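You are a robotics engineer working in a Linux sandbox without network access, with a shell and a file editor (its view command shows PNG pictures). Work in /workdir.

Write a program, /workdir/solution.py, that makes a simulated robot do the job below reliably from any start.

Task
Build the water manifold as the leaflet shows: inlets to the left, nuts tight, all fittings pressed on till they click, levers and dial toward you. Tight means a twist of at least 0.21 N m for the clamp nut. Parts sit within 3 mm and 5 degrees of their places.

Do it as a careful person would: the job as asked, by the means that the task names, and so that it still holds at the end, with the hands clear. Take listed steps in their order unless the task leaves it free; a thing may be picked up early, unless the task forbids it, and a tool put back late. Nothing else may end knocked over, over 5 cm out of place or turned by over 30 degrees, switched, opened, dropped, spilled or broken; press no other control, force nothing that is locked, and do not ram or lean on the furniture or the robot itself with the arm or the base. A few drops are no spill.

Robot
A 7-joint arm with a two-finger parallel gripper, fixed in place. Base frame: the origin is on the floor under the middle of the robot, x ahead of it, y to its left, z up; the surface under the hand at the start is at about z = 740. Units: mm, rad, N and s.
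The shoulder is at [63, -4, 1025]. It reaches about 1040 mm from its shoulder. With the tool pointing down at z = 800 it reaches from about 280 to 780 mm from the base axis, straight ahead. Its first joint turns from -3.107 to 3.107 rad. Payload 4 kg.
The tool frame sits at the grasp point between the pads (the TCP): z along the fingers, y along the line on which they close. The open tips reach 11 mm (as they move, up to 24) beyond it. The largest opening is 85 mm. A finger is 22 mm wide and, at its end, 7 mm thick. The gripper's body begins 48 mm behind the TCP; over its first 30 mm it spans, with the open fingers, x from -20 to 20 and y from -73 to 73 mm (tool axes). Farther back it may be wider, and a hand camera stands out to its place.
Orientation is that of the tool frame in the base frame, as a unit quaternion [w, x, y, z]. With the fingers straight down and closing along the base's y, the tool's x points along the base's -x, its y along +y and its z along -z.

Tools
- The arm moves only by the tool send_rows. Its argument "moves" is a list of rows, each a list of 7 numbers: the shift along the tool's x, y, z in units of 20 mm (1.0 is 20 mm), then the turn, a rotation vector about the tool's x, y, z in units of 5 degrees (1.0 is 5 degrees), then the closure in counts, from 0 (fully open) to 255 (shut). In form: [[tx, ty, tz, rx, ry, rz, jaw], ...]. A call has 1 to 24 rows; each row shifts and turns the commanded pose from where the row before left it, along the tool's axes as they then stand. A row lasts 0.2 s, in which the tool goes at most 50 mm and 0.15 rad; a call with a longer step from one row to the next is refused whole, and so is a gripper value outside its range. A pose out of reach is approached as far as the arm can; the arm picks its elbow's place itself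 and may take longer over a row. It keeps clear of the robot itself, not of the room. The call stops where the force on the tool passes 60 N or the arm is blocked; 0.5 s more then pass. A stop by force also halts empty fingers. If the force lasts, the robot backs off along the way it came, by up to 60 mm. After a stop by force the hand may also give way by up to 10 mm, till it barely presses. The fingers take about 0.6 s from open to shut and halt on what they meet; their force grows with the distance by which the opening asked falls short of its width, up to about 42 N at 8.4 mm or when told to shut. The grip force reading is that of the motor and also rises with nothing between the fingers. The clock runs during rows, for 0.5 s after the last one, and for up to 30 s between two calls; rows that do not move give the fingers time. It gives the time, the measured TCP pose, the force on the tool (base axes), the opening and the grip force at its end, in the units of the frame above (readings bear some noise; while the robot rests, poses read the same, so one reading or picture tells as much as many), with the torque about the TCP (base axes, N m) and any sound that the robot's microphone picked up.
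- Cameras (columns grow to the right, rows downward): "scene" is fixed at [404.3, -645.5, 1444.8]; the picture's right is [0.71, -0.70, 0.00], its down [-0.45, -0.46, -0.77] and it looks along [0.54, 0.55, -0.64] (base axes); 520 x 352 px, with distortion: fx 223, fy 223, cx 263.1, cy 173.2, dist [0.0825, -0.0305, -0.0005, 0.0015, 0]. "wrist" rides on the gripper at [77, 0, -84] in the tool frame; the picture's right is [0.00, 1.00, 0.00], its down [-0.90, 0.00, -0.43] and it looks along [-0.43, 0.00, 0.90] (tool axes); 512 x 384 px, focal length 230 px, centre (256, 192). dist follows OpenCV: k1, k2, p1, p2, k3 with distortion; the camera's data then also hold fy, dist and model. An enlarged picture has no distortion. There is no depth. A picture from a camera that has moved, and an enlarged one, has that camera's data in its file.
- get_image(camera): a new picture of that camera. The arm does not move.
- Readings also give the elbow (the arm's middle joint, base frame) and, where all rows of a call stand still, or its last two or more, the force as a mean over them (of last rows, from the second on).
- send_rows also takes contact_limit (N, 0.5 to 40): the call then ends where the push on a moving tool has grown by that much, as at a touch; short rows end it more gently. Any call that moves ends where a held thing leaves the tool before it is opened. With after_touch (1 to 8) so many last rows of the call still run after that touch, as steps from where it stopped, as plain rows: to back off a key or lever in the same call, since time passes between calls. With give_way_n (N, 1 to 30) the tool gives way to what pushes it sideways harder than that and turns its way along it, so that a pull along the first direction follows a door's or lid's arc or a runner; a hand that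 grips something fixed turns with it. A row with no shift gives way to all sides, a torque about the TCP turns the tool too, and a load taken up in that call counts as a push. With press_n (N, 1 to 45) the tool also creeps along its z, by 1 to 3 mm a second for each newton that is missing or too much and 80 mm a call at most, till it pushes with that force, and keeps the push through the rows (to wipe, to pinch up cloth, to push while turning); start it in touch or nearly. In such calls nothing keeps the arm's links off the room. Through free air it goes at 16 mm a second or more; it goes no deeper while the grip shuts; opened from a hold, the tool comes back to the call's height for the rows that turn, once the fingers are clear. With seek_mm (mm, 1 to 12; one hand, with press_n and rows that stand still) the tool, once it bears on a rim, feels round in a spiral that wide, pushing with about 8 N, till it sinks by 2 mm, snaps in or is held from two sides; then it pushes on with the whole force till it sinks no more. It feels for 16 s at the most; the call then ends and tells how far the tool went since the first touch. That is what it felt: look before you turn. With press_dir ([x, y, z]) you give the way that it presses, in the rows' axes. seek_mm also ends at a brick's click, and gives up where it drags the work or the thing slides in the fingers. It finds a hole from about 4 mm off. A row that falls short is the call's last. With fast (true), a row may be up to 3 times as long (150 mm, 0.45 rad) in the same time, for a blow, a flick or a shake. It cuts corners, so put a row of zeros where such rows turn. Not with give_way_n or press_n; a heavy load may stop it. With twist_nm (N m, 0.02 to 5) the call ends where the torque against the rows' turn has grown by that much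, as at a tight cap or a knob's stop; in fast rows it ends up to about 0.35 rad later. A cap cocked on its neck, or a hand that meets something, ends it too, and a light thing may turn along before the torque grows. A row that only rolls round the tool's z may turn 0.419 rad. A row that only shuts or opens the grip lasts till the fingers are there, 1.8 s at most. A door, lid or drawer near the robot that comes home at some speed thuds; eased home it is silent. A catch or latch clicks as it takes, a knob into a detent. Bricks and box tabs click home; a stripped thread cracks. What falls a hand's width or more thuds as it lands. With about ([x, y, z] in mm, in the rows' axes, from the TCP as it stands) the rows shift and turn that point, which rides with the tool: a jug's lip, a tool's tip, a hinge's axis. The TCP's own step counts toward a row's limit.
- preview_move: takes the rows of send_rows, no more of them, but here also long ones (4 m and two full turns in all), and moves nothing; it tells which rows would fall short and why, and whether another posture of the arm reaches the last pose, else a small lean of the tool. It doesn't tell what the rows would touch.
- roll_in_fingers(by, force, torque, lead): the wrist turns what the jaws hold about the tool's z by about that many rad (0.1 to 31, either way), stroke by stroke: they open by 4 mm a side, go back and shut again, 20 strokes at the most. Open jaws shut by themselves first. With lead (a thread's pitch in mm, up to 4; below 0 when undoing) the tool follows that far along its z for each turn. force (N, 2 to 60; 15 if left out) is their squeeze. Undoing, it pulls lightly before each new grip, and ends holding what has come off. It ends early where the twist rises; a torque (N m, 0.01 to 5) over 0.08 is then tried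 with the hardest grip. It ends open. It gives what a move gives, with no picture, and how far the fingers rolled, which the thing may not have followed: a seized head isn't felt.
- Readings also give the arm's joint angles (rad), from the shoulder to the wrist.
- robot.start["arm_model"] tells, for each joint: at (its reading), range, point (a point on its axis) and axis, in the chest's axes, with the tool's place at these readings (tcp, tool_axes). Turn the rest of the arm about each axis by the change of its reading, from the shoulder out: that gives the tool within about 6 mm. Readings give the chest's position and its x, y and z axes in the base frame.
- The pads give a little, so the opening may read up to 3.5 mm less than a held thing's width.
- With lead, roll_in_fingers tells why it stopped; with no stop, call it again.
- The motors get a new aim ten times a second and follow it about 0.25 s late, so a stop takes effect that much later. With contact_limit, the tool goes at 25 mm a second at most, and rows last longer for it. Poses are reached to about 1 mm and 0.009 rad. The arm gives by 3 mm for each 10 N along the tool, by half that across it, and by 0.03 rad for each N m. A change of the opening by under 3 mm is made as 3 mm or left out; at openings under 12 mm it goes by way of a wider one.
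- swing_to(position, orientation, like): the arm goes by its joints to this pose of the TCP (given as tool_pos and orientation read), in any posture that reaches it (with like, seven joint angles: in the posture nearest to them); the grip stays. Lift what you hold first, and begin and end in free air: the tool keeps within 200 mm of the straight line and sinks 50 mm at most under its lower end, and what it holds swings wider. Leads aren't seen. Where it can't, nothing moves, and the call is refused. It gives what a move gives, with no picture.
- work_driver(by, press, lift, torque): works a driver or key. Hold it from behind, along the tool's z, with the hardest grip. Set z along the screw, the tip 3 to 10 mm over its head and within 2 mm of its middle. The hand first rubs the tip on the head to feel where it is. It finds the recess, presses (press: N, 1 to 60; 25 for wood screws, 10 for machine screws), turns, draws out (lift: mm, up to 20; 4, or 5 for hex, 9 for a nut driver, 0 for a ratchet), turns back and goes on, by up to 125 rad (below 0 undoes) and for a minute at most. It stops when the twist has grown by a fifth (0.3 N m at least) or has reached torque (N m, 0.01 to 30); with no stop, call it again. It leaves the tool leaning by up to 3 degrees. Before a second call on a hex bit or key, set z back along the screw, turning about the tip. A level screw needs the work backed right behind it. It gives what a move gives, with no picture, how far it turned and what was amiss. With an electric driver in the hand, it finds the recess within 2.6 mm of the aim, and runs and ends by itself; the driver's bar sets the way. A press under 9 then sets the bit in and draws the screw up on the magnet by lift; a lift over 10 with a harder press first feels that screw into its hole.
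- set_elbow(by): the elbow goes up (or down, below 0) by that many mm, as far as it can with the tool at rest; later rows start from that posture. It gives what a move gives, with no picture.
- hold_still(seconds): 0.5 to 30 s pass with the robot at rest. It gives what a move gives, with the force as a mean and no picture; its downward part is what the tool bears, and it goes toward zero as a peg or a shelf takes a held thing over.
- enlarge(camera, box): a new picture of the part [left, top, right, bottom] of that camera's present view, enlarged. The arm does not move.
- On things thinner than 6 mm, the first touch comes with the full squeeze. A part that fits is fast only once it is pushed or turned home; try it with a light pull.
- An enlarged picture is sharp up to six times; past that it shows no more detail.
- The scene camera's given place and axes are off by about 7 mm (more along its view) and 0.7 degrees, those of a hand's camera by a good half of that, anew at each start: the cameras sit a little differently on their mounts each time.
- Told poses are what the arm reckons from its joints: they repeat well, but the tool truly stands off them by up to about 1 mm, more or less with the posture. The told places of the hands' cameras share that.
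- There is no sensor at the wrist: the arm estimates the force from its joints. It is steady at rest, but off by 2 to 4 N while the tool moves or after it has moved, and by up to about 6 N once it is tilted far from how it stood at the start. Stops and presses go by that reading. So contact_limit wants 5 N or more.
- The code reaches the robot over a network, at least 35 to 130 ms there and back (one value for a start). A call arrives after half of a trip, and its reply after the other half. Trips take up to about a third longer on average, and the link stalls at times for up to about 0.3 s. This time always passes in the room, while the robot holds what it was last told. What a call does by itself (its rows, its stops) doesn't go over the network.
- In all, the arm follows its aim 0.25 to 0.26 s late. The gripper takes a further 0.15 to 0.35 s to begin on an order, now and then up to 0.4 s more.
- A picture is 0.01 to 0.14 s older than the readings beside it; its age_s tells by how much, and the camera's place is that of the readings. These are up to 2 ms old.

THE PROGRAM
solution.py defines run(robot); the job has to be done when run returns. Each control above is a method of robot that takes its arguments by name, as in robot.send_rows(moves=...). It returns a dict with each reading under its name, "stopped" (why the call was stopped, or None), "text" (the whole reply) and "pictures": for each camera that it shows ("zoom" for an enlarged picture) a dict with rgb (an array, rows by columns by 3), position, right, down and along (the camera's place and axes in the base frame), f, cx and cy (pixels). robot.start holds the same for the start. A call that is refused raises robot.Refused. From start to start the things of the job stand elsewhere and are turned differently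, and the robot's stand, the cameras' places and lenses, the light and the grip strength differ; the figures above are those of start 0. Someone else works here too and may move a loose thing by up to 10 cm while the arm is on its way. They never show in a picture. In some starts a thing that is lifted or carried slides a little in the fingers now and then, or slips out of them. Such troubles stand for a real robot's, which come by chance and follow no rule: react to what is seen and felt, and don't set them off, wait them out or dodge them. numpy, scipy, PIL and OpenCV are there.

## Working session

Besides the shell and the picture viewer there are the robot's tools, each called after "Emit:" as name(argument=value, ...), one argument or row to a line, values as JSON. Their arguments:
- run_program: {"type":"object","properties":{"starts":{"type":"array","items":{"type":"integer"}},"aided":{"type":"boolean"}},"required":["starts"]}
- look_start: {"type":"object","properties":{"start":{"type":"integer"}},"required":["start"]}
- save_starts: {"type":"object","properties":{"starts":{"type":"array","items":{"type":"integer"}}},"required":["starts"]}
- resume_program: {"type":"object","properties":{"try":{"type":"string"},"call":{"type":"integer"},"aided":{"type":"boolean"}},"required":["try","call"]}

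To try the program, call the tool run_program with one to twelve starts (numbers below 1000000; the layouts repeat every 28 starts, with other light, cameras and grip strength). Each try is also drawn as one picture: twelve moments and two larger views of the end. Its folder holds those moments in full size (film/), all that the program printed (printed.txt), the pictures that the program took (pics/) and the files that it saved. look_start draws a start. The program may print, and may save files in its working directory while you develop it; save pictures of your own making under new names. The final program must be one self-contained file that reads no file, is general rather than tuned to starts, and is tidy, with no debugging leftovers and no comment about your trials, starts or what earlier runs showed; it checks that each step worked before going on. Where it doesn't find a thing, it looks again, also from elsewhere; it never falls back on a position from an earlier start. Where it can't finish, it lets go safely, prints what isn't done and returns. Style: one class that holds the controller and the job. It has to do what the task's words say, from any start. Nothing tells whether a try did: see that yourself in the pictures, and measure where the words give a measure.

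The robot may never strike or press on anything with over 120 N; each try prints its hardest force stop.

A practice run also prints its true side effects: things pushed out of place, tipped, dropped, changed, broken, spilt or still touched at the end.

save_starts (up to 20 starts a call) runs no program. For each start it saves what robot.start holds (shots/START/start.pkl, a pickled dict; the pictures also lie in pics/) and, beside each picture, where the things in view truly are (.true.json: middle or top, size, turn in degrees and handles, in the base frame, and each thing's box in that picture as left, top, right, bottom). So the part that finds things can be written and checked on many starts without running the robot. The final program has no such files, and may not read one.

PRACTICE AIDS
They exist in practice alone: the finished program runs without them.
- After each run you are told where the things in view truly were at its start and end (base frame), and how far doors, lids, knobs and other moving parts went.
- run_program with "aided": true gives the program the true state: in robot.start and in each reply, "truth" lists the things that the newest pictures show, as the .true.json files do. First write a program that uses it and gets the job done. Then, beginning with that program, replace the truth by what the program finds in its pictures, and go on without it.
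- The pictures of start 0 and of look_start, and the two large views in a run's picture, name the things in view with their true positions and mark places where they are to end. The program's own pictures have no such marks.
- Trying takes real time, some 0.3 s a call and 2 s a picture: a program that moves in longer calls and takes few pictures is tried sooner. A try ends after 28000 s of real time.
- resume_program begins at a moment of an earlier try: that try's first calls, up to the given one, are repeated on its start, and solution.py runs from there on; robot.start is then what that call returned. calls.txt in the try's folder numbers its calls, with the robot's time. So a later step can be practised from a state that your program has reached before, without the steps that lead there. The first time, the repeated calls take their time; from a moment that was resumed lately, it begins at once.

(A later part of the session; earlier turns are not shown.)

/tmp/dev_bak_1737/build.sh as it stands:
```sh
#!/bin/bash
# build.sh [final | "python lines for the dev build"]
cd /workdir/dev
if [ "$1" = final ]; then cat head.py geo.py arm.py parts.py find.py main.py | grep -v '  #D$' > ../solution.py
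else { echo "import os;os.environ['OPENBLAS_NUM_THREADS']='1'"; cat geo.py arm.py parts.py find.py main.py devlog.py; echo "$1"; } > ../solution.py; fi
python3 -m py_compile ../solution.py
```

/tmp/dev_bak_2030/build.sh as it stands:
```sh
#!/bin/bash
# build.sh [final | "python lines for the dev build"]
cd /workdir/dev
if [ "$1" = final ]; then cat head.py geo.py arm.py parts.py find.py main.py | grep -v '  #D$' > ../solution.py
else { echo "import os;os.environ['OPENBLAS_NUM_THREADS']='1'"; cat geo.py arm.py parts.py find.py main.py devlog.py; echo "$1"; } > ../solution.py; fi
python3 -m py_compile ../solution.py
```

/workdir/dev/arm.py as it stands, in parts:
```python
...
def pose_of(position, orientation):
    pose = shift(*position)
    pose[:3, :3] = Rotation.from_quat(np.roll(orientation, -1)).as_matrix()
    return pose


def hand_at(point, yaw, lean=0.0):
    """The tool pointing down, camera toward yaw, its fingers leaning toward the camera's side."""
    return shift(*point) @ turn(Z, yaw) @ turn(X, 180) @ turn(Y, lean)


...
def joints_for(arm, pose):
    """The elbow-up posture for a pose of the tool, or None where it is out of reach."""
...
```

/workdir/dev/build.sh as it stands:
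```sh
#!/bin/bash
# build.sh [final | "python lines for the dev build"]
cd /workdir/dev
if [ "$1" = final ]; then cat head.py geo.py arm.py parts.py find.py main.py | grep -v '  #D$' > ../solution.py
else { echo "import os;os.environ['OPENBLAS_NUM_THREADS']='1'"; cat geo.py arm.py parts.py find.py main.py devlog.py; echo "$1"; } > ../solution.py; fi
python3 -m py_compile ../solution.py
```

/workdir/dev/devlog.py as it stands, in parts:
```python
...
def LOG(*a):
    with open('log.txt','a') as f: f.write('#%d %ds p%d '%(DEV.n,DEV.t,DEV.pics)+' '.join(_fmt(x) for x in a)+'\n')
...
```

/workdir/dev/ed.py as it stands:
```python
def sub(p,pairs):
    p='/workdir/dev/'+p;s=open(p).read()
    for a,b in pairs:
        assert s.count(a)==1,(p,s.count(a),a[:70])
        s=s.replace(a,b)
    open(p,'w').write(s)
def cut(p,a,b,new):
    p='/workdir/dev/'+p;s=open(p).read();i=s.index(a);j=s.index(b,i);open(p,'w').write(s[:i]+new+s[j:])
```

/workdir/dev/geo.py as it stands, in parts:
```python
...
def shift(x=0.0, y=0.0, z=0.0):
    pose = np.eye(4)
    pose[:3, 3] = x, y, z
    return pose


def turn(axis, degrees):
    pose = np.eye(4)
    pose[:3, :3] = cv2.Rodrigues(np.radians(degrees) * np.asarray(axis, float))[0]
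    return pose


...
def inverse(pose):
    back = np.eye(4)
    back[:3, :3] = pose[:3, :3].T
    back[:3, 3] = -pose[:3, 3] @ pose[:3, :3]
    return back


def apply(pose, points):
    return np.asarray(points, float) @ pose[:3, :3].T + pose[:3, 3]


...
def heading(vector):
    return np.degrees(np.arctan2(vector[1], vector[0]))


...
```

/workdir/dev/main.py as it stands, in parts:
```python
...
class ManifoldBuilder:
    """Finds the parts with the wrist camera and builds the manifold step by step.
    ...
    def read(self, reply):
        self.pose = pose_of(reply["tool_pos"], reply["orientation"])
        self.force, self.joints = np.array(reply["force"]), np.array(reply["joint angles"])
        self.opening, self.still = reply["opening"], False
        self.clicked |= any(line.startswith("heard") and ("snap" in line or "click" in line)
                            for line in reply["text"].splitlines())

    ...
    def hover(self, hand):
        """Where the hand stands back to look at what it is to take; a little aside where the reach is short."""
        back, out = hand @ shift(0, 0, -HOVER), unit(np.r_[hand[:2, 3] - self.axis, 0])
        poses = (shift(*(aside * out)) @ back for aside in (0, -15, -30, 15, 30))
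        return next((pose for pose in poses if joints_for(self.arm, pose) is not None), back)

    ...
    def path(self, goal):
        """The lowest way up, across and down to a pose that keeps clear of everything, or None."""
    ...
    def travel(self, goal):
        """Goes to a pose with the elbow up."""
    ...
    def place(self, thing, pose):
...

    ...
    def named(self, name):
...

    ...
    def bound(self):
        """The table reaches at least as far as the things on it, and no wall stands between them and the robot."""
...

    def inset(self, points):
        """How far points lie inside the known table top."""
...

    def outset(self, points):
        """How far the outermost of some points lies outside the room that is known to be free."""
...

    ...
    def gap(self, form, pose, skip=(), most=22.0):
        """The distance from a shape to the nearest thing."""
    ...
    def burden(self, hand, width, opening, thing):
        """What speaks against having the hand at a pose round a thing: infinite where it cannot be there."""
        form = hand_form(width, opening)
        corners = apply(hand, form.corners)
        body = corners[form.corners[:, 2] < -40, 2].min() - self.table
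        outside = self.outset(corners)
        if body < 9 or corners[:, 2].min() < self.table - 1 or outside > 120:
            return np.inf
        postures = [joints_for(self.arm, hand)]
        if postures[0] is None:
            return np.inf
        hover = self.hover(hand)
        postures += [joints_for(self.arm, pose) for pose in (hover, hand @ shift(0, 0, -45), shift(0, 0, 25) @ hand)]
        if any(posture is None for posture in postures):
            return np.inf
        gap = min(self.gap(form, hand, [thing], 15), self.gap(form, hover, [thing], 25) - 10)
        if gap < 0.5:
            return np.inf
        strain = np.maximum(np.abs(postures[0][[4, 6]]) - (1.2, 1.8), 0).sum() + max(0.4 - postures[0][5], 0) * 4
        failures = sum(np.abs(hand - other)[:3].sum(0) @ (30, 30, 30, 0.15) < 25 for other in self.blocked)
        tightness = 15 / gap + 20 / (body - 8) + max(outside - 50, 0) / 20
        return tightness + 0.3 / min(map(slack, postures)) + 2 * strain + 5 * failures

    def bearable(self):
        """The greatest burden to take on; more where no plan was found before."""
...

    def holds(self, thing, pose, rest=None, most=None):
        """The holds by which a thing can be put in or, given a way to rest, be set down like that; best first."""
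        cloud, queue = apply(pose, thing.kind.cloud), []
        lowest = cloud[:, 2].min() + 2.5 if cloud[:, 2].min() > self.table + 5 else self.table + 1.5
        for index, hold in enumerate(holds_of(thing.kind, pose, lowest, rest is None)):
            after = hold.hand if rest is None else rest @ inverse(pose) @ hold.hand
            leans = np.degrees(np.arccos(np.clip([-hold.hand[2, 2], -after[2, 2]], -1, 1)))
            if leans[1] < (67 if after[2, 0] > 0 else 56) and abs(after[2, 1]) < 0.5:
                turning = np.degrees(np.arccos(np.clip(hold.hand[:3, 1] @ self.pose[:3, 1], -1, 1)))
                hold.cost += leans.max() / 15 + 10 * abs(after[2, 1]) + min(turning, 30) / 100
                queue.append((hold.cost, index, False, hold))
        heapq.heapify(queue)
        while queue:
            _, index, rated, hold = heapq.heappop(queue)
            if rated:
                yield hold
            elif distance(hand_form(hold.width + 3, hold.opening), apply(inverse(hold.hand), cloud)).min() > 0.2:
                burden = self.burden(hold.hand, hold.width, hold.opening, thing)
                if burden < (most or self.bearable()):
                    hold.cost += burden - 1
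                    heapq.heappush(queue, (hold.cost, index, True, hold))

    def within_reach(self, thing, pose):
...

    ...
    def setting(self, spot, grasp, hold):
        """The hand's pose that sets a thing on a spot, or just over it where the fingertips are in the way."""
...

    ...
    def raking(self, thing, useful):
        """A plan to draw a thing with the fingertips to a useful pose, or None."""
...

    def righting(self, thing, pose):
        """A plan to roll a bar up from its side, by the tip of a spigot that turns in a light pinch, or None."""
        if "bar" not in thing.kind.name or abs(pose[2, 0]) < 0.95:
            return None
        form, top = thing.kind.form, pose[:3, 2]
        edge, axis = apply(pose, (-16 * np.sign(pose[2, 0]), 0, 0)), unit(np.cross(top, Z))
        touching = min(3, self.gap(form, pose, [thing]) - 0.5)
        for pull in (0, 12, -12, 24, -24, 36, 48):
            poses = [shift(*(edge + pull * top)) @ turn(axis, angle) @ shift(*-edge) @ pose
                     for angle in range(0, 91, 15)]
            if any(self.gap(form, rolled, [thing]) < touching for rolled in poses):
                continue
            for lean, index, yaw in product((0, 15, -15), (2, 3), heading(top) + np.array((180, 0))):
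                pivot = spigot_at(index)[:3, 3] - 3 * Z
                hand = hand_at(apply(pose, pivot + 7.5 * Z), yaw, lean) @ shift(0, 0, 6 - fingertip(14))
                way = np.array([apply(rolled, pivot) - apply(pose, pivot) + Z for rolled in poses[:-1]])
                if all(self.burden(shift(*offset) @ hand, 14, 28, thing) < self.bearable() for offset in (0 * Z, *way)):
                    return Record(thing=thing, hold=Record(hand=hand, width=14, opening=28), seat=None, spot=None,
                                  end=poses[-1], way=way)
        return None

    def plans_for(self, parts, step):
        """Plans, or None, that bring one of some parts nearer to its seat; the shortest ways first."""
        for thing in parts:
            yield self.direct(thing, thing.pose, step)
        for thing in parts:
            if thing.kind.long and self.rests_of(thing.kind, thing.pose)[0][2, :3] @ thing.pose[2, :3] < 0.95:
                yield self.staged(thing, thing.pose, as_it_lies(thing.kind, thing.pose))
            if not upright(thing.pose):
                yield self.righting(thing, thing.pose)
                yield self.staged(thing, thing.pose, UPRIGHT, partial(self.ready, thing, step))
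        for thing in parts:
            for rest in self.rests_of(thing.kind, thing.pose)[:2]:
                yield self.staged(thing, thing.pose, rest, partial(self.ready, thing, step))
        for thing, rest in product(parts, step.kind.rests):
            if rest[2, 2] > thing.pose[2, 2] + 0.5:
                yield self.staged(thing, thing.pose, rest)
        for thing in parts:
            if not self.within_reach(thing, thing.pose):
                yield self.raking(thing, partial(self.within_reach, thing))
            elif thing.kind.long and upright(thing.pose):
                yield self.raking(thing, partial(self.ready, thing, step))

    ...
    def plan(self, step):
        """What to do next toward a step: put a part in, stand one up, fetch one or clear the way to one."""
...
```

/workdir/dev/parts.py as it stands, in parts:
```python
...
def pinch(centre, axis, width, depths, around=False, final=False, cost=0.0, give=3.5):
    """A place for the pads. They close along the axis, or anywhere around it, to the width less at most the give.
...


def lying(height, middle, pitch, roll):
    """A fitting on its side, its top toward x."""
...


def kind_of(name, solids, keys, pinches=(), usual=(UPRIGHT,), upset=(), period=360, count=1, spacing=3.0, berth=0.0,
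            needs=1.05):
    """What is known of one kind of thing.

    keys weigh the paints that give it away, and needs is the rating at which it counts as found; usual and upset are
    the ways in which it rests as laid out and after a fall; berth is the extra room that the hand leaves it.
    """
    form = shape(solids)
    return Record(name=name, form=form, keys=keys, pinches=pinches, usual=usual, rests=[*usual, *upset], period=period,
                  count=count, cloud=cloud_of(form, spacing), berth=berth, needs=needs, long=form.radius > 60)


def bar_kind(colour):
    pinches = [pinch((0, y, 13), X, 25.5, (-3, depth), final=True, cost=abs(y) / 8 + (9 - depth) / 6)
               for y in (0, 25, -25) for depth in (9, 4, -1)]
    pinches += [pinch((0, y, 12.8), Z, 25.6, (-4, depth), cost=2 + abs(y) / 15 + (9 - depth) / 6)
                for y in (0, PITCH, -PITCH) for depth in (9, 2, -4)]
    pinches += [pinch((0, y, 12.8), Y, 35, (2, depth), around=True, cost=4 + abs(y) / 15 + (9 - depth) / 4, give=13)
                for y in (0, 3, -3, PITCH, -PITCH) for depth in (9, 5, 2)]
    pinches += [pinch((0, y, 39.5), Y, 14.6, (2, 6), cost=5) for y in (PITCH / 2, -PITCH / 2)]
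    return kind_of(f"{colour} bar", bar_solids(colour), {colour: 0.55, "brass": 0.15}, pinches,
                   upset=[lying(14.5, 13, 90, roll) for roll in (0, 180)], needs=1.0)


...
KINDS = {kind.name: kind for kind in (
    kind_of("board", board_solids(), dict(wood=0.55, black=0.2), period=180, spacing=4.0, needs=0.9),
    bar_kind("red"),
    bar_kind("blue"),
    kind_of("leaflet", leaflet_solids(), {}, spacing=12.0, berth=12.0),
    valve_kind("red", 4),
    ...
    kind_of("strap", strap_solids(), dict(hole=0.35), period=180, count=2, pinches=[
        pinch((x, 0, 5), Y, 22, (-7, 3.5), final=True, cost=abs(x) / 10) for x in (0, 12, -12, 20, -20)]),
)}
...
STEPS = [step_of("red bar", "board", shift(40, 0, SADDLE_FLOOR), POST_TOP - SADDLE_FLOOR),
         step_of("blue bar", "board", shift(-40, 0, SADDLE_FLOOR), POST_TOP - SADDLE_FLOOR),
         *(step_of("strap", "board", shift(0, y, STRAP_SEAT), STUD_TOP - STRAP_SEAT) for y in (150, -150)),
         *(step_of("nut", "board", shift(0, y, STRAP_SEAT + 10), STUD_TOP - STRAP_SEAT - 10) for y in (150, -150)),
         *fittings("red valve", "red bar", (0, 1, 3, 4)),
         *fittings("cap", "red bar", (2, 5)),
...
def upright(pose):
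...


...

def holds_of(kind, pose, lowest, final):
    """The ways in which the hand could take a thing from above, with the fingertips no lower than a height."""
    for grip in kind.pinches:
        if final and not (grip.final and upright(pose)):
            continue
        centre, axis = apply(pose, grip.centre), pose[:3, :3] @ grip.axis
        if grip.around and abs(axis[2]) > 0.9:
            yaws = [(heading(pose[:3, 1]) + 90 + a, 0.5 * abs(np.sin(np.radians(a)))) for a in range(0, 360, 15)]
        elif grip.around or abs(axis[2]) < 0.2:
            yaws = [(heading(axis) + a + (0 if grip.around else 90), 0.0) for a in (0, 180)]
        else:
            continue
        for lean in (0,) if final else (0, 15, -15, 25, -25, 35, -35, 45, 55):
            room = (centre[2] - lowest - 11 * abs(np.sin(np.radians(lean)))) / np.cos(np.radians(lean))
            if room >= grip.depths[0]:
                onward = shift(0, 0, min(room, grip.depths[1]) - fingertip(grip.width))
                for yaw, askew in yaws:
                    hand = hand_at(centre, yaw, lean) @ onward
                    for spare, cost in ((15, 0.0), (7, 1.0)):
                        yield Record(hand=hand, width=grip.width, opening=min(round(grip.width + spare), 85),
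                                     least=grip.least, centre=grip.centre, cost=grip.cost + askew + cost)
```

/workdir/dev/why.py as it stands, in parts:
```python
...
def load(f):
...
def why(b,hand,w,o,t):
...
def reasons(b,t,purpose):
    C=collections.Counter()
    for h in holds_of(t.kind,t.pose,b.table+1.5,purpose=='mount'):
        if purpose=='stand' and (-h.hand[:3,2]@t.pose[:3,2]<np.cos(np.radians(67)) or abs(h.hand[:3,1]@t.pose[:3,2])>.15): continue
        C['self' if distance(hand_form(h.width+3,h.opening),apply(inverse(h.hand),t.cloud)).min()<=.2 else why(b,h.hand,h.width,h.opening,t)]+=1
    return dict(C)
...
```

View /tmp/o.png

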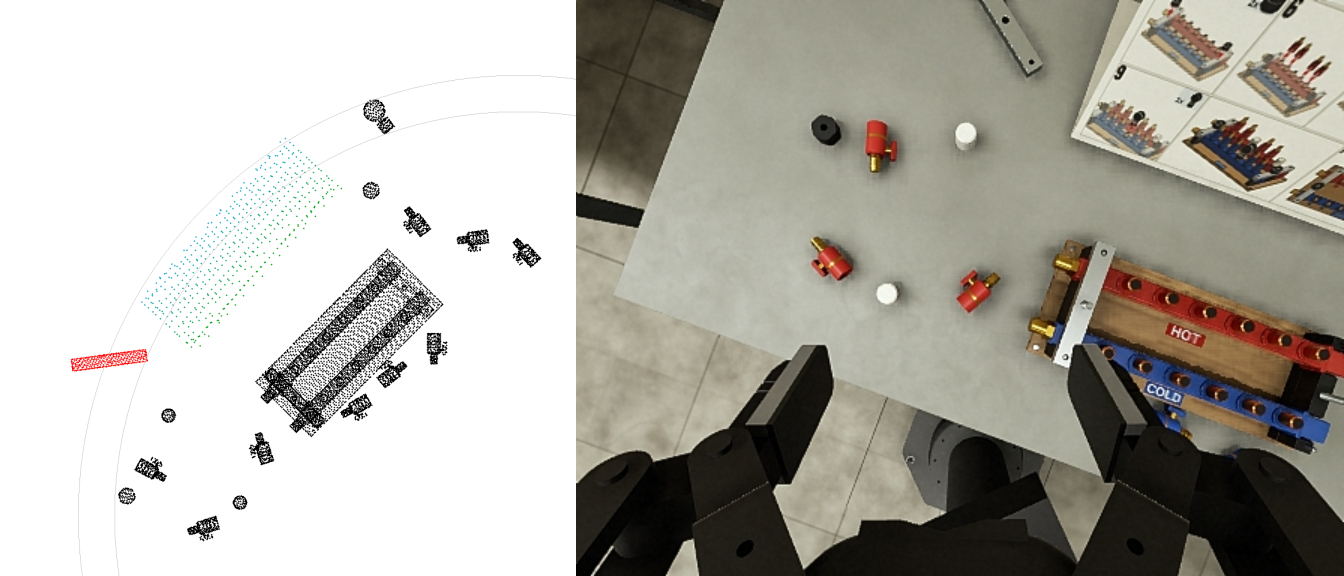

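```bash
cd /workdir; cat dev/t3.py; cat /tmp/layouts.txt | tr '\n' ' ' | cut -c1-600; echo; ls /tmp/*.py | tr '\n' ' '; grep -h -A3 "LOST.*True" runs/0[34]*/log.txt | grep -v "^--" | grep "LOST\|plan" | grep -A1 LOST | grep -v "^--" | cut -d' ' -f4-9 | cut -c1-48 | paste - - | grep -v bar | head -40
```

```text
import pickle,time,os,sys
exec(open('/workdir/dev/why.py').read())
def dry(f):
    b=ManifoldBuilder.__new__(ManifoldBuilder);b.__dict__.update(pickle.load(open(f,'rb')))
    for t in b.things: t.kind=KINDS[t.kind.name]
    B=b.named('board')[0]
    if B.pose[0,0]<0: b.place(B,B.pose@turn(Z,180))
    b.bound();b.used=[];b.blocked=[];b.doubts=0;b.last={};b.joints=np.zeros(7);b.pose=turn(Z,15)@hand_at((570,0,1110),0,25);n=[0];b.joints=joints_for(b.arm,b.pose)
    H=[]
    def move(*p,**k):
        b.pose=p[-1];n[0]+=len(p);q=joints_for(b.arm,b.pose);b.joints=q if q is not None else np.zeros(7)
        if b.held and not upright(b.held.pose): H.append(max(apply(x@b.grasp,b.held.kind.form.middle)[2] for x in p)-b.table)
    b.call=lambda c,**k:(H.append(999),move(pose_of(k["position"],k["orientation"]))) if c=="swing_to" else 0;b.move=move;out=[];t0=time.process_time();worst=0
    for st in STEPS:
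        o='';b.used=[];b.doubts=0
        try:
            for it in range(8):
                t=time.process_time();p=b.plan(st);worst=max(worst,time.process_time()-t);b.opening=40
                b.travel(b.hover(p.hold.hand));th=p.thing;was=upright(th.pose)
                if p.seat is None and p.spot is None: o+='R';b.place(th,p.end);continue
                b.held,b.hold,b.grasp,b.opening=th,p.hold,inverse(p.hold.hand)@th.pose,p.hold.width
                L=shift(0,0,25)@p.hold.hand;move(L);H.pop() if b.held and not upright(b.held.pose) else 0
                b.used+=[p.spot[:3,3]] if p.seat is None else [];goal=p.spot if p.seat is None else b.named(st.base)[0].pose@p.seat
                b.travel(shift(0,0,42 if p.seat is None else 80)@b.setting(goal,b.grasp,b.hold));b.place(th,goal);b.held=None;move(b.hover(goal@inverse(b.grasp)))
                if p.seat is not None: th.loose=False;o+='m';break
                o+='x' if th.kind is not st.kind else 's' if upright(goal) and not was else 'F' if p.hold.width==58 else 'f'
        except (RuntimeError,InterruptedError) as e: o+='!'+repr(e)[:22];b.held=None
        out.append(o)
        if o[-1]!='m':
            pickle.dump({k:v for k,v in b.__dict__.items() if k not in("move","call")},open('/tmp/fail_%s.pkl'%f.split('/')[-2],'wb'))
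            for t in b.named(st.kind.name):
                if t.loose: print('  ',t.kind.name,t.middle.round(),round(heading(t.pose[:3,2 if not upright(t.pose) else 0])),[reasons(b,t,q) for q in ('mount','fetch')])
            break
    print(f.split('/')[-2],' '.join(out),'cpu %.0f worst %.1f rows %d'%(time.process_time()-t0,worst,n[0]),np.percentile(H or [0],(10,50,90,100)).round())
for f in sys.argv[1:]: dry(f)
/workdir/runs/029_start56/state0.pkl /workdir/runs/029_start57/state0.pkl /workdir/runs/029_start58/state0.pkl /workdir/runs/029_start59/state0.pkl /workdir/runs/032_start60/state0.pkl /workdir/runs/032_start61/state0.pkl /workdir/runs/032_start62/state0.pkl /workdir/runs/032_start63/state0.pkl /workdir/runs/032_start64/state0.pkl /workdir/runs/032_start65/state0.pkl /workdir/runs/032_start66/state0.pkl /workdir/runs/032_start67/state0.pkl /workdir/runs/032_start68/state0.pkl /workdir/runs/032_start69/state0.pkl /workdir/runs/032_start70/state0.pkl /workdir/runs/032_start71/state0.pkl /workdir

/tmp/a1.py /tmp/a2.py /tmp/a3.py /tmp/a4.py /tmp/a5.py /tmp/a6.py /tmp/a7.py /tmp/b1.py /tmp/b2.py /tmp/b3.py /tmp/b4.py /tmp/b5.py /tmp/c1.py /tmp/c2.py /tmp/c3.py /tmp/c4.py /tmp/c5.py /tmp/c6.py /tmp/c7.py /tmp/c8.py /tmp/cal.py /tmp/cal_dump.py /tmp/crop.py /tmp/d1.py /tmp/d2.py /tmp/e.py /tmp/f56.py /tmp/j77.py /tmp/j77b.py /tmp/m.py /tmp/o1.py /tmp/o2.py /tmp/p.py /tmp/p1.py /tmp/p2.py /tmp/p3.py /tmp/p4.py /tmp/p5.py /tmp/q1.py /tmp/q2.py /tmp/s.py /tmp/s2.py /tmp/s3.py /tmp/s4.py /tmp/t.py /tmp/v.py /tmp/v1.py /tmp/v2.py LOST cap [198.2 747.0 752.5] 0.00	plan cap [239.8 779.7 752.5] (to
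LOST blue valve [340.9 246.1 750.6]	plan blue valve [347.3 254.7 755.1]
LOST red valve [220.0 580.0 749.6]	plan red valve [252.7 744.4 749.7]
LOST red valve [261.2 740.7 749.3]	plan red valve [152.5 805.1 749.5]
LOST strap [657.3 248.9 744.7] 0.02	plan strap [613.0 168.3 744.7] mount
LOST nut [496.1 303.6 748.6] 0.00	plan nut [462.4 381.9 748.6] mount
LOST cap [540.0 200.0 752.0] 0.20	plan cap [555.4 165.5 751.6] (to
plan cap [167.6 665.5 752.9] mount	LOST strap [297.7 726.5 744.9] 0.00
plan strap [212.4 717.0 744.9] mount	LOST gauge [815.6 113.1 750.6] 0.00
plan gauge [759.2 109.5 750.9] (to	LOST nut [590.6 -364.0 748.9] 0.00
plan nut [381.2 409.0 748.9] mount	LOST cap [390.3 136.7 752.5] 0.00
LOST nut [459.5 -149.4 808.6] 0.62	LOST nut [503.1 74.9 796.3] 0.38
plan nut [498.9 72.8 766.0] (to	LOST nut [498.9 72.8 766.0] 0.47
plan nut [500.1 73.0 796.3] mount	LOST nut [500.1 73.0 796.3] 0.38
plan nut [501.5 73.6 762.2] mount	LOST nut [461.1 101.0 808.6] 0.15
LOST nut [459.2 -30.1 758.8] 0.72	plan nut [459.2 -30.6 758.8] mount
LOST nut [459.2 -30.6 758.8] 0.69	plan nut [459.3 -30.6 758.8] mount
LOST nut [458.8 -167.3 796.6] 0.48	TROUBLE InterruptedError() ((persist 1862) (adva
LOST nut [458.9 -163.3 796.6] 0.56	TROUBLE RuntimeError('no nut can be taken
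LOST strap [309.8 771.7 743.4] 0.00	TROUBLE InterruptedError() ((persist 1937) (adva
LOST cap [134.9 663.8 752.5] 0.00	plan cap [-18.3 651.2 752.5] mount
LOST blue valve [580.0 400.0 768.8]	plan blue valve [578.2 377.4 750.2]
LOST nut [315.9 596.4 749.3] 0.00	plan nut [357.1 637.0 749.3] mount
LOST nut [242.8 555.0 748.6] 0.00	plan nut [171.8 527.7 748.6] mount
```

```bash
cd /workdir; cat > dev/mc.py <<'E'
# mc.py SEED K STATES... : moves the part of each step by 5-10 cm and dry-runs the step; stuck cases go to /tmp/mc
import pickle,time,os,sys,copy
exec(open('/workdir/dev/why.py').read());LOG=lambda *a:None
os.makedirs('/tmp/mc',exist_ok=True)
def wire(b):
    def move(*p,**k):
        b.pose=p[-1];q=joints_for(b.arm,b.pose);b.joints=q if q is not None else np.zeros(7)
    b.call=lambda c,**k:move(pose_of(k["position"],k["orientation"])) if c=="swing_to" else 0;b.move=move;return b
def clone(b):
    c=copy.copy(b);c.things=[copy.copy(t) for t in b.things];c.lost=[];return wire(c)
def step(b,st,only=None):
    o='';b.used=[];b.doubts=0;b.blocked=[];b.lost=[]
    if only is not None:
        lo=b.loose;b.loose=lambda k:[t for t in lo(k) if t is only]
    try:
        for it in range(12):
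            keep=list(b.things)
            try: p=b.plan(st)
            except InterruptedError: b.things=keep;o+='?';continue
            b.opening=40;b.travel(b.hover(p.hold.hand));th=p.thing;was=upright(th.pose)
            if p.seat is None and p.spot is None: o+='R' if p.hold.width==p.hold.opening else 'T';b.place(th,p.end);continue
            b.held,b.hold,b.grasp,b.opening=th,p.hold,inverse(p.hold.hand)@th.pose,p.hold.width
            b.move(shift(0,0,25)@p.hold.hand)
            b.used+=[p.spot[:3,3]] if p.seat is None else [];goal=p.spot if p.seat is None else b.named(st.base)[0].pose@p.seat
            b.travel(shift(0,0,42 if p.seat is None else 80)@b.setting(goal,b.grasp,b.hold));b.place(th,goal);b.held=None;b.move(b.hover(goal@inverse(b.grasp)))
            if p.seat is not None: th.loose=False;return o+'m',th
            o+='x' if th.kind is not st.kind else 's' if upright(goal) and not was else 'f'
    except (RuntimeError,InterruptedError) as e: o+='!'+repr(e)[:9];b.held=None
    return o+'#',None
def dump(b,i,j,name):
    pickle.dump(({k:v for k,v in b.__dict__.items() if k not in("move","call","loose")},i,j),open('/tmp/mc/%s.pkl'%name,'wb'))
def undump(f):
    d,i,j=pickle.load(open(f,'rb'));b=ManifoldBuilder.__new__(ManifoldBuilder);b.__dict__.update(d)
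    for t in b.things: t.kind=KINDS[t.kind.name]
    return wire(b),STEPS[i],b.things[j]
if sys.argv[1]=='again':
    for f in sys.argv[2:]:
        b,st,t=undump(f);t0=time.process_time();m=t.middle.round();r=reasons(b,t,'fetch');o=step(b,st,t)[0];print(f[8:-4],st.kind.name,m[:2],int(np.linalg.norm(m[:2])),o,'%.0fs'%(time.process_time()-t0),r if o[-1]=='#' else '',flush=True)
elif sys.argv[1].isdigit():
  rng=np.random.default_rng(int(sys.argv[1]))
  for f in sys.argv[3:]:
    b=wire(load(f));b.bound();b.move(turn(Z,15)@hand_at((570,0,1110),0,25));name=f.split('/')[-2][9:];n=hard=0;bad=[];t0=time.process_time()
    for i,st in enumerate(STEPS):
        before=clone(b);o,th=step(b,st)
        if th is None: print(name,'plain run stuck',i,o);break
        j=[t is th for t in b.things].index(True)
        for k in range(int(sys.argv[2])):
            c=clone(before);t=c.things[j];old=t.pose;a=rng.uniform(0,360);new=shift(*(turn(Z,a)[:3,0]*rng.uniform(50,100)))@old
            B=c.named('board')[0].pose;c.place(t,new)
            if c.gap(t.kind.form,new,[t])<6 or (c.inset(t.middle)<0 and np.linalg.norm(t.middle[:2])<600): continue
            n+=1
            if c.within_reach(t,new) and not t.kind.long: continue
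            hard+=1;start=clone(c);o,th2=step(c,st,t)
            if th2 is None: bad.append((st.kind.name,o));dump(start,i,j,'%s_%s_%d_%d'%(name,sys.argv[1],i,k))
    print(name,n,hard,bad,'%.0fs'%(time.process_time()-t0),flush=True)
E
L=($(cat /tmp/layouts.txt)); echo ${#L[@]}
(timeout 560 python3 dev/mc.py 1 4 ${L[@]:0:14} > /tmp/mcA.txt 2>&1 &) ; timeout 560 python3 dev/mc.py 1 4 ${L[@]:14} > /tmp/mcB.txt 2>&1; sleep 5; cat /tmp/mcA.txt /tmp/mcB.txt | cut -c1-250
```

```text
28
56 plain run stuck 16 ??!RuntimeEr#
56 36 6 [] 56s
57 50 10 [] 41s
70 40 5 [('strap', '??!RuntimeEr#'), ('strap', '??!RuntimeEr#')] 83s
Traceback (most recent call last):
  File "/workdir/dev/mc.py", line 53, in <module>
    hard+=1;start=clone(c);o,th2=step(c,st,t)
                                 ~~~~^^^^^^^^
  File "/workdir/dev/mc.py", line 25, in step
    b.travel(shift(0,0,42 if p.seat is None else 80)@b.setting(goal,b.grasp,b.hold));b.place(th,goal);b.held=None;b.move(b.hover(goal@inverse(b.grasp)))
    ~~~~~~~~^^^^^^^^^^^^^^^^^^^^^^^^^^^^^^^^^^^^^^^^^^^^^^^^^^^^^^^^^^^^^^^^^^^^^^^^
  File "<string>", line 928, in travel
  File "<string>", line 968, in rise
AttributeError: 'ManifoldBuilder' object has no attribute 'robot'. Did you mean: 'room'?
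```

```bash
cd /workdir; python3 - <<'E'
import glob
best={}
for f in sorted(glob.glob('/workdir/runs/0[234]*_start*/state0.pkl')):
    r,s=f.split('/')[-2].split('_start')
    if int(r)>=29: best[int(s)%28]=f
print(len(best));open('/tmp/layouts.txt','w').write('\n'.join(best[k] for k in sorted(best)))
E
sed -i 's/^def wire(b):/def wire(b):\n    b.robot=Record(Refused=KeyError)/; s/if k not in("move","call","loose")/if k not in("move","call","loose","robot")/' dev/mc.py
L=($(cat /tmp/layouts.txt)); rm -rf /tmp/mc
(timeout 1700 python3 dev/mc.py 1 5 ${L[@]:0:14} > /tmp/mcA.txt 2>&1 &) ; (timeout 1700 python3 dev/mc.py 1 5 ${L[@]:14} > /tmp/mcB.txt 2>&1 &) ; sleep 570; cat /tmp/mcA.txt /tmp/mcB.txt | cut -c1-250
```

```text
28
84 50 9 [] 96s
57 63 9 [('strap', '??!RuntimeEr#'), ('strap', '??!RuntimeEr#')] 49s
58 62 14 [('red valve', '??!RuntimeEr#'), ('red valve', '??!RuntimeEr#')] 106s
59 57 13 [] 77s
60 58 10 [] 45s
61 56 10 [] 48s
', '??!RuntimeEr#')] 51s
70 53 9 [('strap', '??!RuntimeEr#')] 73s
99 60 13 [('red valve', '??!RuntimeEr#'), ('red valve', '??!RuntimeEr#')] 73s
100 52 10 [] 80s
101 58 11 [] 44s
102 63 12 [('nut', '??!RuntimeEr#'), ('gauge', '??!RuntimeEr#')] 122s
103 52 9 [('strap', '??!RuntimeEr#')] 31s
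```

```bash
cd /workdir; cat > /tmp/q2.py <<'E'
import sys;sys.argv=['x','none']+sys.argv[1:]
exec(open('/workdir/dev/mc.py').read())
ims=[]
for f in sys.argv[2:]:
    b,st,t=undump(f);im=np.full((300,300,3),255,'u1');R=turn(Z,-heading(t.middle[:2]-b.axis));c=apply(R,t.middle)
    def px(p): q=apply(R,p)-c;return (int(150-q[1]*.55),int(100-q[0]*.55))
    for o in b.things:
        for p in o.cloud[::3]: cv2.circle(im,px(p),0,(0,0,255) if o is t else ((0,0,0) if not o.loose else (200,0,0)) if o.kind.name!='leaflet' else (int(p[2]-740)*0.8,160,0),-1)
    cv2.putText(im,'%s r%d'%(f[8:-4],np.linalg.norm(t.middle[:2])),(3,14),0,.5,(0,0,0));cv2.rectangle(im,(0,0),(299,299),(0,0,0));ims.append(im)
while len(ims)%5: ims.append(0*ims[0])
cv2.imwrite('/tmp/o.png',np.vstack([np.hstack(ims[i:i+5]) for i in range(0,len(ims),5)]))
E
sleep 420; cat /tmp/mcA.txt /tmp/mcB.txt | sed "s/??!RuntimeEr#//g" | cut -c1-250 | grep -av '\[\]'; ls /tmp/mc | wc -l; timeout 100 python3 /tmp/q2.py /tmp/mc/*.pkl; pgrep -f mc.py
```

```text
57 63 9 [('strap', ''), ('strap', '')] 49s
58 62 14 [('red valve', ''), ('red valve', '')] 106s
62 55 13 [('red bar', 'xxx'), ('strap', '')] 104s
93 62 8 [('blue valve', '')] 44s
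67 59 10 [('red valve', ''), ('red valve', '')] 46s
68 63 12 [('strap', ''), ('strap', ''), ('strap', ''), ('strap', '')] 31s
70 53 9 [('strap', '')] 73s
99 60 13 [('red valve', ''), ('red valve', '')] 73s
102 63 12 [('nut', ''), ('gauge', '')] 122s
103 52 9 [('strap', '')] 31s
105 65 12 [('strap', '')] 27s
108 59 19 [('nut', ''), ('nut', ''), ('nut', '')] 165s
110 61 9 [('nut', ''), ('nut', '')] 76s
27
16922
16925
```

View /tmp/o.png

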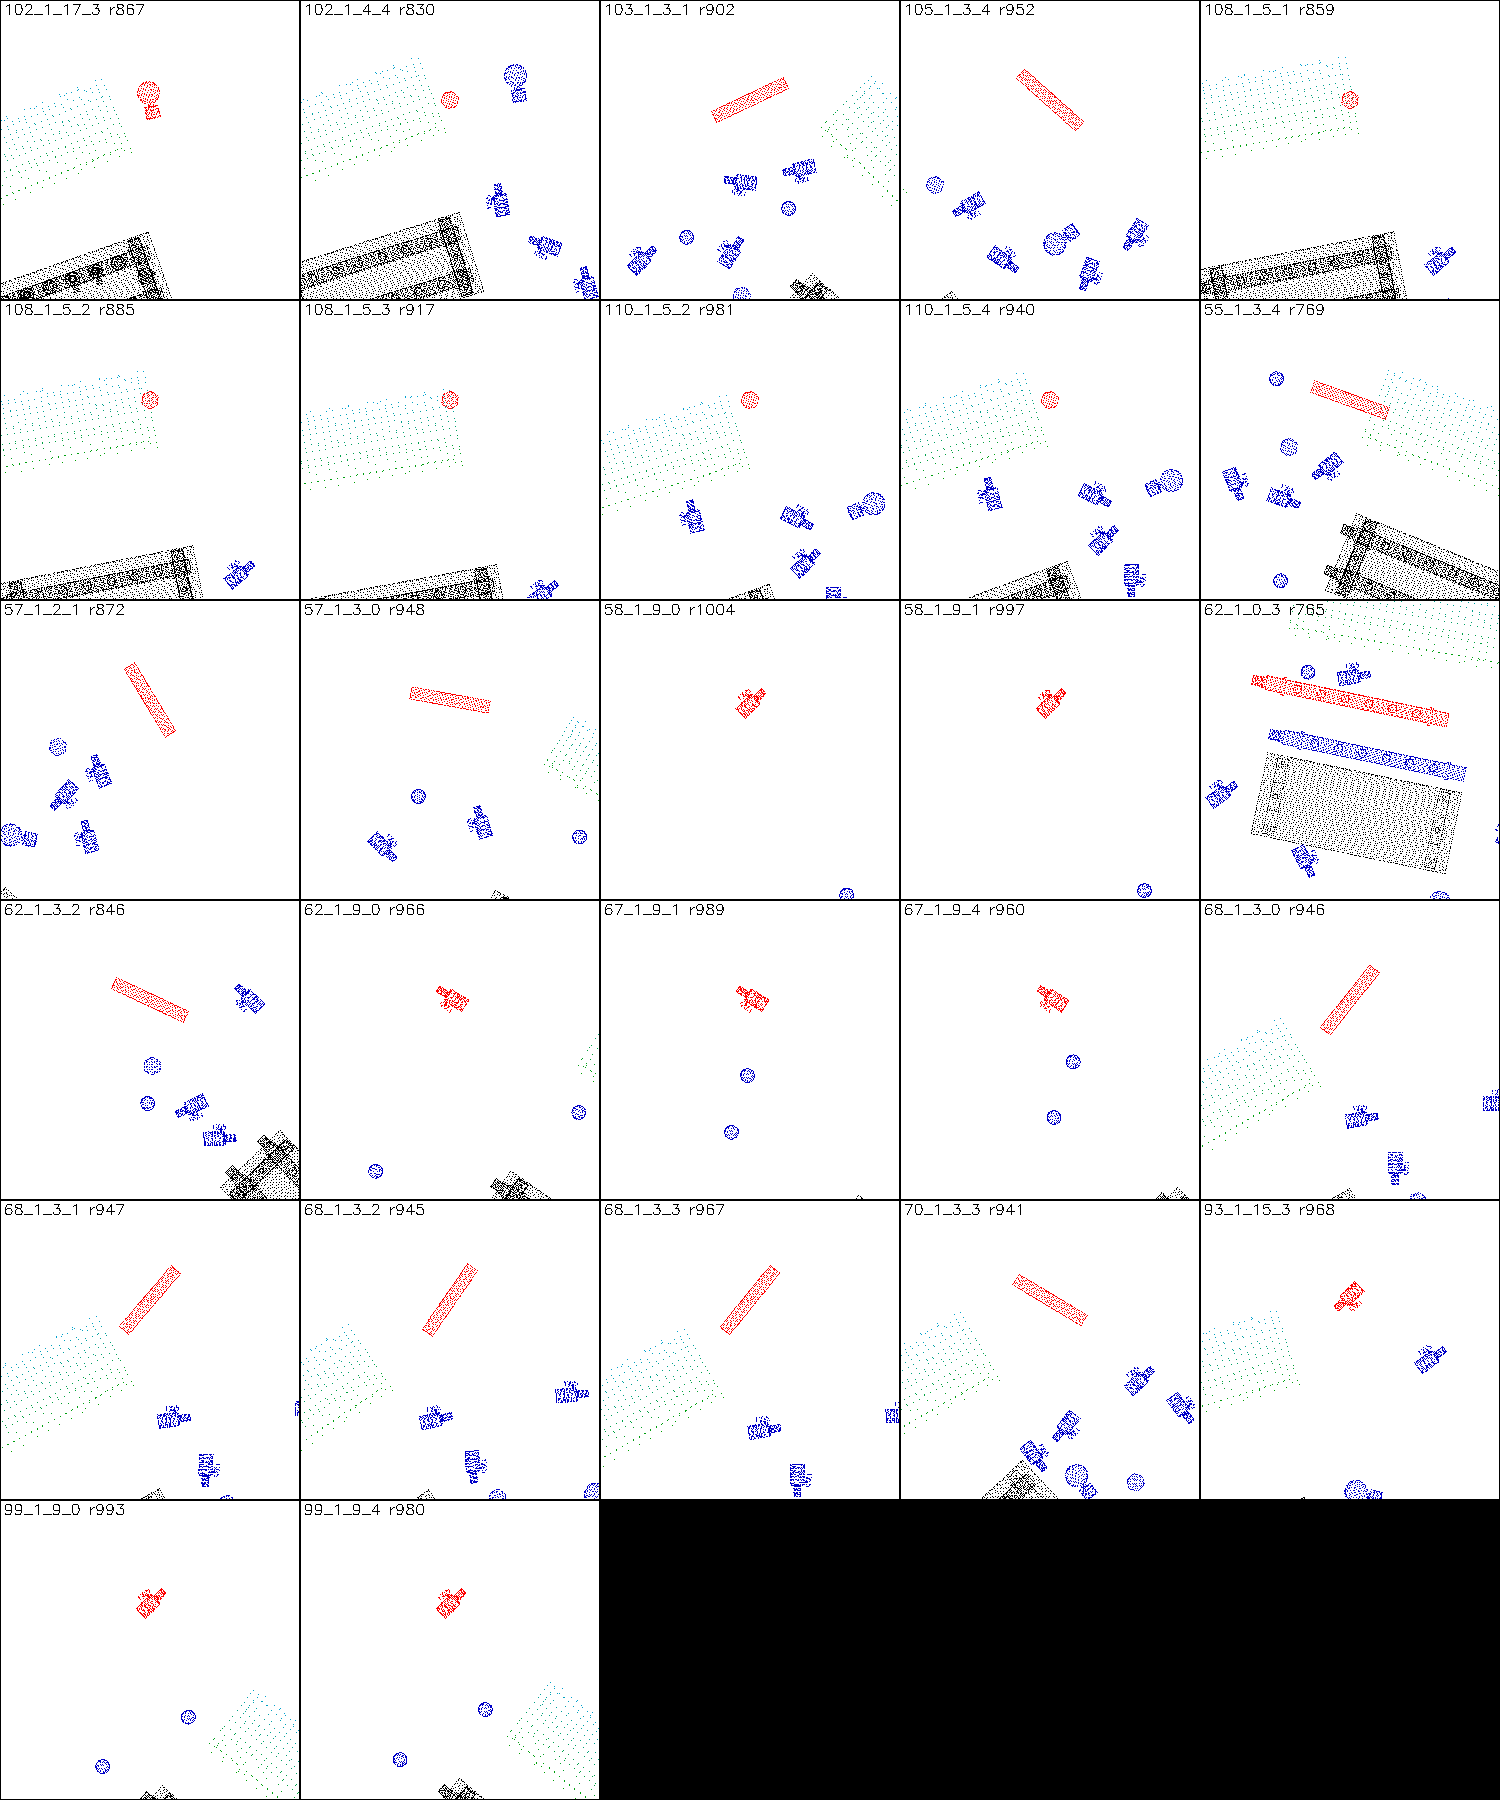

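```bash
cd /workdir; pkill -f mc.py; python3 - <<'E'
import sys;sys.path.insert(0,'dev')
from ed import *
sub('parts.py',[
('''def holds_of(kind, pose, lowest, final):
    """The ways in which the hand could take a thing from above, with the fingertips no lower than a height."""
    for grip in kind.pinches:
''','''def holds_of(pinches, pose, lowest, final=False):
    """The ways in which the hand could take a thing from above, with the fingertips no lower than a height."""
    for grip in pinches:
'''),
('''            needs=1.05):''','''            needs=1.05, ends=()):'''),
('''    the ways in which it rests as laid out and after a fall; berth is the extra room that the hand leaves it.
''','''    the ways in which it rests as laid out and after a fall; berth is the extra room that the hand leaves it; ends are
    pinches by which it can be towed but not lifted.
'''),
('''berth=berth, needs=needs, long=form.radius > 60)''','''berth=berth, needs=needs, ends=ends,
                  long=form.radius > 60)'''),
('''                   upset=[lying(14.5, 13, 90, roll) for roll in (0, 180)], needs=1.0)''',
'''                   upset=[lying(14.5, 13, 90, roll) for roll in (0, 180)], needs=1.0,
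                   ends=[pinch((0, y, 13), X, 25.5, (-3, 6)) for y in (88, -88, 155, -155)])'''),
('''for x in (0, 12, -12, 20, -20)]),''','''for x in (0, 12, -12, 20, -20)],
            ends=[pinch((x, 0, 5), Y, 22, (-1, 3.5)) for x in (45, -45, 66, -66)]),'''),
])
sub('main.py',[
("holds_of(thing.kind, pose, lowest, rest is None)","holds_of(thing.kind.pinches, pose, lowest, rest is None)"),
('''    def righting(self, thing, pose):
''','''    def towing(self, thing):
        """A plan to pinch a long thing near one end and draw it over the table toward the robot, or None."""
        form, outward = thing.kind.form, heading(thing.middle[:2] - self.axis)
        touching = min(6, self.gap(form, thing.pose, [thing]) - 0.5)
        holds = [(self.burden(hold.hand, hold.width, hold.opening, thing) + hold.cost, hold)
                 for hold in holds_of(thing.kind.ends, thing.pose, self.table + 1.5)]
        holds = [hold for cost, hold in sorted(holds, key=lambda item: item[0])[:4] if cost < self.bearable()]
        for pull, aside, hold in product((120, 70, 35), (0, 20, -20, 40, -40, 60, -60), holds):
            way = np.outer(np.linspace(0, pull, pull // 15 + 1), -turn(Z, outward + aside)[:3, 0])
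            end = shift(*way[-1]) @ thing.pose
            if (self.inset(apply(end, form.middle)) > min(40, self.inset(thing.middle))
                    and all(self.gap(form, shift(*offset) @ thing.pose, [thing]) >= touching for offset in way)
                    and all(self.burden(shift(*offset) @ hold.hand, hold.width, hold.opening, thing) < self.bearable()
                            for offset in way)):
                hold.width -= 4
                return Record(thing=thing, hold=hold, seat=None, spot=None, end=end, way=way[::2], end_way=None)
        return None

    def righting(self, thing, pose):
'''.replace(", way=way[::2], end_way=None)",", way=way)")),
('''                yield self.raking(thing, partial(self.within_reach, thing))
''','''                yield self.raking(thing, partial(self.within_reach, thing))
                yield self.towing(thing)
'''),
("        outside = self.outset(corners)\n","        outside = self.outset(corners) - np.clip(self.outset(thing.cloud), 0, 100)\n"),
])
E
sed -i 's/holds_of(t.kind,t.pose/holds_of(t.kind.pinches,t.pose/' dev/why.py; dev/build.sh
python3 - <<'E'
import pickle,sys
sys.argv=['x','none'];exec(open('/workdir/dev/mc.py').read())
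b=wire(load('/tmp/plans/102_163.pkl'));dump(b,3,[t.loose and t.kind.name=='strap' for t in b.things].index(True),'real102')
E
F=(/tmp/mc/*.pkl); (timeout 500 python3 dev/mc.py again ${F[@]:0:14} > /tmp/mcA.txt 2>&1 &); timeout 500 python3 dev/mc.py again ${F[@]:14} > /tmp/mcB.txt 2>&1; while pgrep -f mc.py >/dev/null; do sleep 2; done; cat /tmp/mcA.txt /tmp/mcB.txt | sed 's/!RuntimeEr//' | cut -c1-150
```

```text
102_1_17_3 gauge [792. 354.] 867 ??# 17s {'ik': 190, 'self': 262, 'gap:leaflet': 50, 'ikhover': 2}
102_1_4_4 nut [748. 363.] 831 ??# 72s {'ik': 614, 'gap:leaflet': 244, 'iklift': 4, 'ikhover': 2}
103_1_3_1 strap [694. 577.] 902 ??# 2s {'ik': 160}
105_1_3_4 strap [945. 122.] 952 ??# 2s {'ik': 160}
108_1_5_1 nut [731. 451.] 858 ??# 12s {'ik': 680, 'iklift': 8, 'gap:leaflet': 176}
108_1_5_2 nut [754. 463.] 884 ??# 23s {'ik': 720, 'gap:leaflet': 140, 'ikhover': 4}
108_1_5_3 nut [776. 491.] 918 ??# 36s {'ik': 776, 'iklift': 2, 'gap:leaflet': 86}
110_1_5_2 nut [901. 388.] 980 ??# 20s {'ik': 828, 'gap:leaflet': 28, 'ikhover': 8}
110_1_5_4 nut [866. 366.] 940 ??# 34s {'ik': 790, 'gap:leaflet': 72, 'ikhover': 2}
55_1_3_4 strap [721. 271.] 770 ??# 6s {'gap:leaflet': 82, 'ik': 70, 'ikhover': 8}
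57_1_2_1 strap [ 624. -609.] 871 fm 1s 
57_1_3_0 strap [855. 412.] 949 ??# 4s {'ik': 160}
58_1_9_0 red valve [676. 742.] 1003 ??# 15s {'self': 42, 'ik': 170}
58_1_9_1 red valve [677. 733.] 997 ??# 14s {'self': 42, 'ik': 170}
62_1_0_3 red bar [464. 609.] 765 xxx??# 67s {'ikhover': 160, 'ik': 410, 'ok10': 7, 'ok6': 6, 'ok8': 17, 'ok5': 25, 'ok9': 9, 'ok7': 7, 'self': 160, 'g
62_1_3_2 strap [ 46. 845.] 846 xRfm 2s 
62_1_9_0 red valve [234. 938.] 966 ??# 6s {'self': 42, 'ik': 170}
67_1_9_1 red valve [778. 610.] 988 ??# 10s {'self': 54, 'ik': 158}
67_1_9_4 red valve [723. 633.] 960 fsm 2s 
68_1_3_0 strap [ 830. -456.] 947 ??# 2s {'ik': 154, 'gap:leaflet': 6}
68_1_3_1 strap [ 844. -430.] 947 ??# 3s {'ik': 154, 'gap:leaflet': 6}
68_1_3_2 strap [ 798. -508.] 945 ??# 2s {'ik': 150, 'gap:leaflet': 10}
68_1_3_3 strap [ 851. -461.] 967 ??# 1s {'ik': 160}
70_1_3_3 strap [ 711. -617.] 941 ??# 1s {'ik': 160}
93_1_15_3 blue valve [905. 344.] 968 ??# 10s {'self': 50, 'ik': 162}
99_1_9_0 red valve [777. 619.] 993 ??# 8s {'self': 42, 'ik': 170}
99_1_9_4 red valve [771. 605.] 980 ??# 9s {'self': 42, 'ik': 170}
real102 strap [361. 789.] 867 ??# 5s {'ik': 118, 'gap:leaflet': 42}
```

```bash
cd /workdir; cat > /tmp/q3.py <<'E'
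import sys;F=sys.argv[1:];sys.argv=['x','none'];exec(open('/workdir/dev/mc.py').read())
for f in F:
    b,st,t=undump('/tmp/mc/%s.pkl'%f);C=collections.Counter()
    for h in holds_of(t.kind.ends,t.pose,b.table+1.5):
        w=why(b,h.hand,h.width,h.opening,t)
        C[w if w=='ik' else (w,int(h.centre[0]),int(np.degrees(np.arccos(min(1,-h.hand[2,2])))))]+=1
    print(f,round(b.table,1),t.pose[2,3].round(1),dict(C))
E
timeout 100 python3 /tmp/q3.py real102 105_1_3_4 68_1_3_0 103_1_3_1 70_1_3_3 55_1_3_4
```

```text
real102 738.4 738.4 {'ik': 44, ('gap:leaflet', -66, 14): 4}
105_1_3_4 740.5 740.5 {'ik': 48}
68_1_3_0 739.7 739.7 {'ik': 48}
103_1_3_1 739.7 739.7 {'ik': 48}
70_1_3_3 739.2 739.2 {'ik': 48}
55_1_3_4 739.6 739.6 {'ik': 18, ('gap:leaflet', 45, 15): 2, ('gap:leaflet', 45, 14): 2, ('gap:leaflet', -45, 0): 4, ('ikhover', -45, 14): 2, ('gap:leaflet', -45, 15): 2, ('gap:leaflet', -45, 14): 2, ('gap:leaflet', 66, 15): 2, ('gap:leaflet', 66, 14): 2, ('gap:leaflet', -66, 0): 4, ('ikhover', -66, 14): 2, ('gap:leaflet', -66, 15): 2, ('gap:leaflet', -66, 14): 2, ('ikhover', -66, 15): 2}
```

```bash
cd /workdir; sed -i 's/Y, 22, (-1, 3.5)) for x in (45/Y, 22, (-7, 3.5)) for x in (45/' dev/parts.py; dev/build.sh; timeout 100 python3 /tmp/q3.py real102 105_1_3_4 68_1_3_0 103_1_3_1 70_1_3_3 | cut -c1-400;  timeout 300 python3 dev/mc.py again /tmp/mc/{real102,105_1_3_4,68_1_3_?,103_1_3_1,70_1_3_3,55_1_3_4,57_1_3_0}.pkl | cut -c1-120
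```

```text
real102 738.4 738.4 {'ik': 96, ('gap:leaflet', 45, 35): 4, ('gap:leaflet', 45, 45): 2, ('gap:leaflet', -45, 25): 4, ('gap:leaflet', -45, 35): 4, ('gap:leaflet', -45, 45): 2, ('gap:leaflet', 66, 45): 2, ('gap:leaflet', -66, 14): 4, ('gap:leaflet', -66, 25): 4, ('gap:leaflet', -66, 35): 4, ('gap:leaflet', -66, 45): 2}
105_1_3_4 740.5 740.5 {'ik': 126, ('outside', -66, 45): 2}
68_1_3_0 739.7 739.7 {'ik': 116, ('gap:leaflet', 45, 35): 4, ('gap:leaflet', 45, 45): 2, ('gap:leaflet', 66, 35): 4, ('gap:leaflet', 66, 45): 2}
103_1_3_1 739.7 739.7 {'ik': 128}
70_1_3_3 739.2 739.2 {'ik': 128}
real102 strap [361. 789.] 867 ??!RuntimeEr# 6s {'ik': 118, 'gap:leaflet': 42}
105_1_3_4 strap [945. 122.] 952 Tfm 1s 
68_1_3_0 strap [ 830. -456.] 947 ??!RuntimeEr# 2s {'ik': 154, 'gap:leaflet': 6}
68_1_3_1 strap [ 844. -430.] 947 ??!RuntimeEr# 3s {'ik': 154, 'gap:leaflet': 6}
68_1_3_2 strap [ 798. -508.] 945 ??!RuntimeEr# 2s {'ik': 150, 'gap:leaflet': 10}
68_1_3_3 strap [ 851. -461.] 967 ??!RuntimeEr# 1s {'ik': 160}
103_1_3_1 strap [694. 577.] 902 ??!RuntimeEr# 2s {'ik': 160}
70_1_3_3 strap [ 711. -617.] 941 ??!RuntimeEr# 1s {'ik': 160}
55_1_3_4 strap [721. 271.] 770 ??!RuntimeEr# 7s {'gap:leaflet': 82, 'ik': 70, 'ikhover': 8}
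57_1_3_0 strap [855. 412.] 949 ??!RuntimeEr# 4s {'ik': 160}
```

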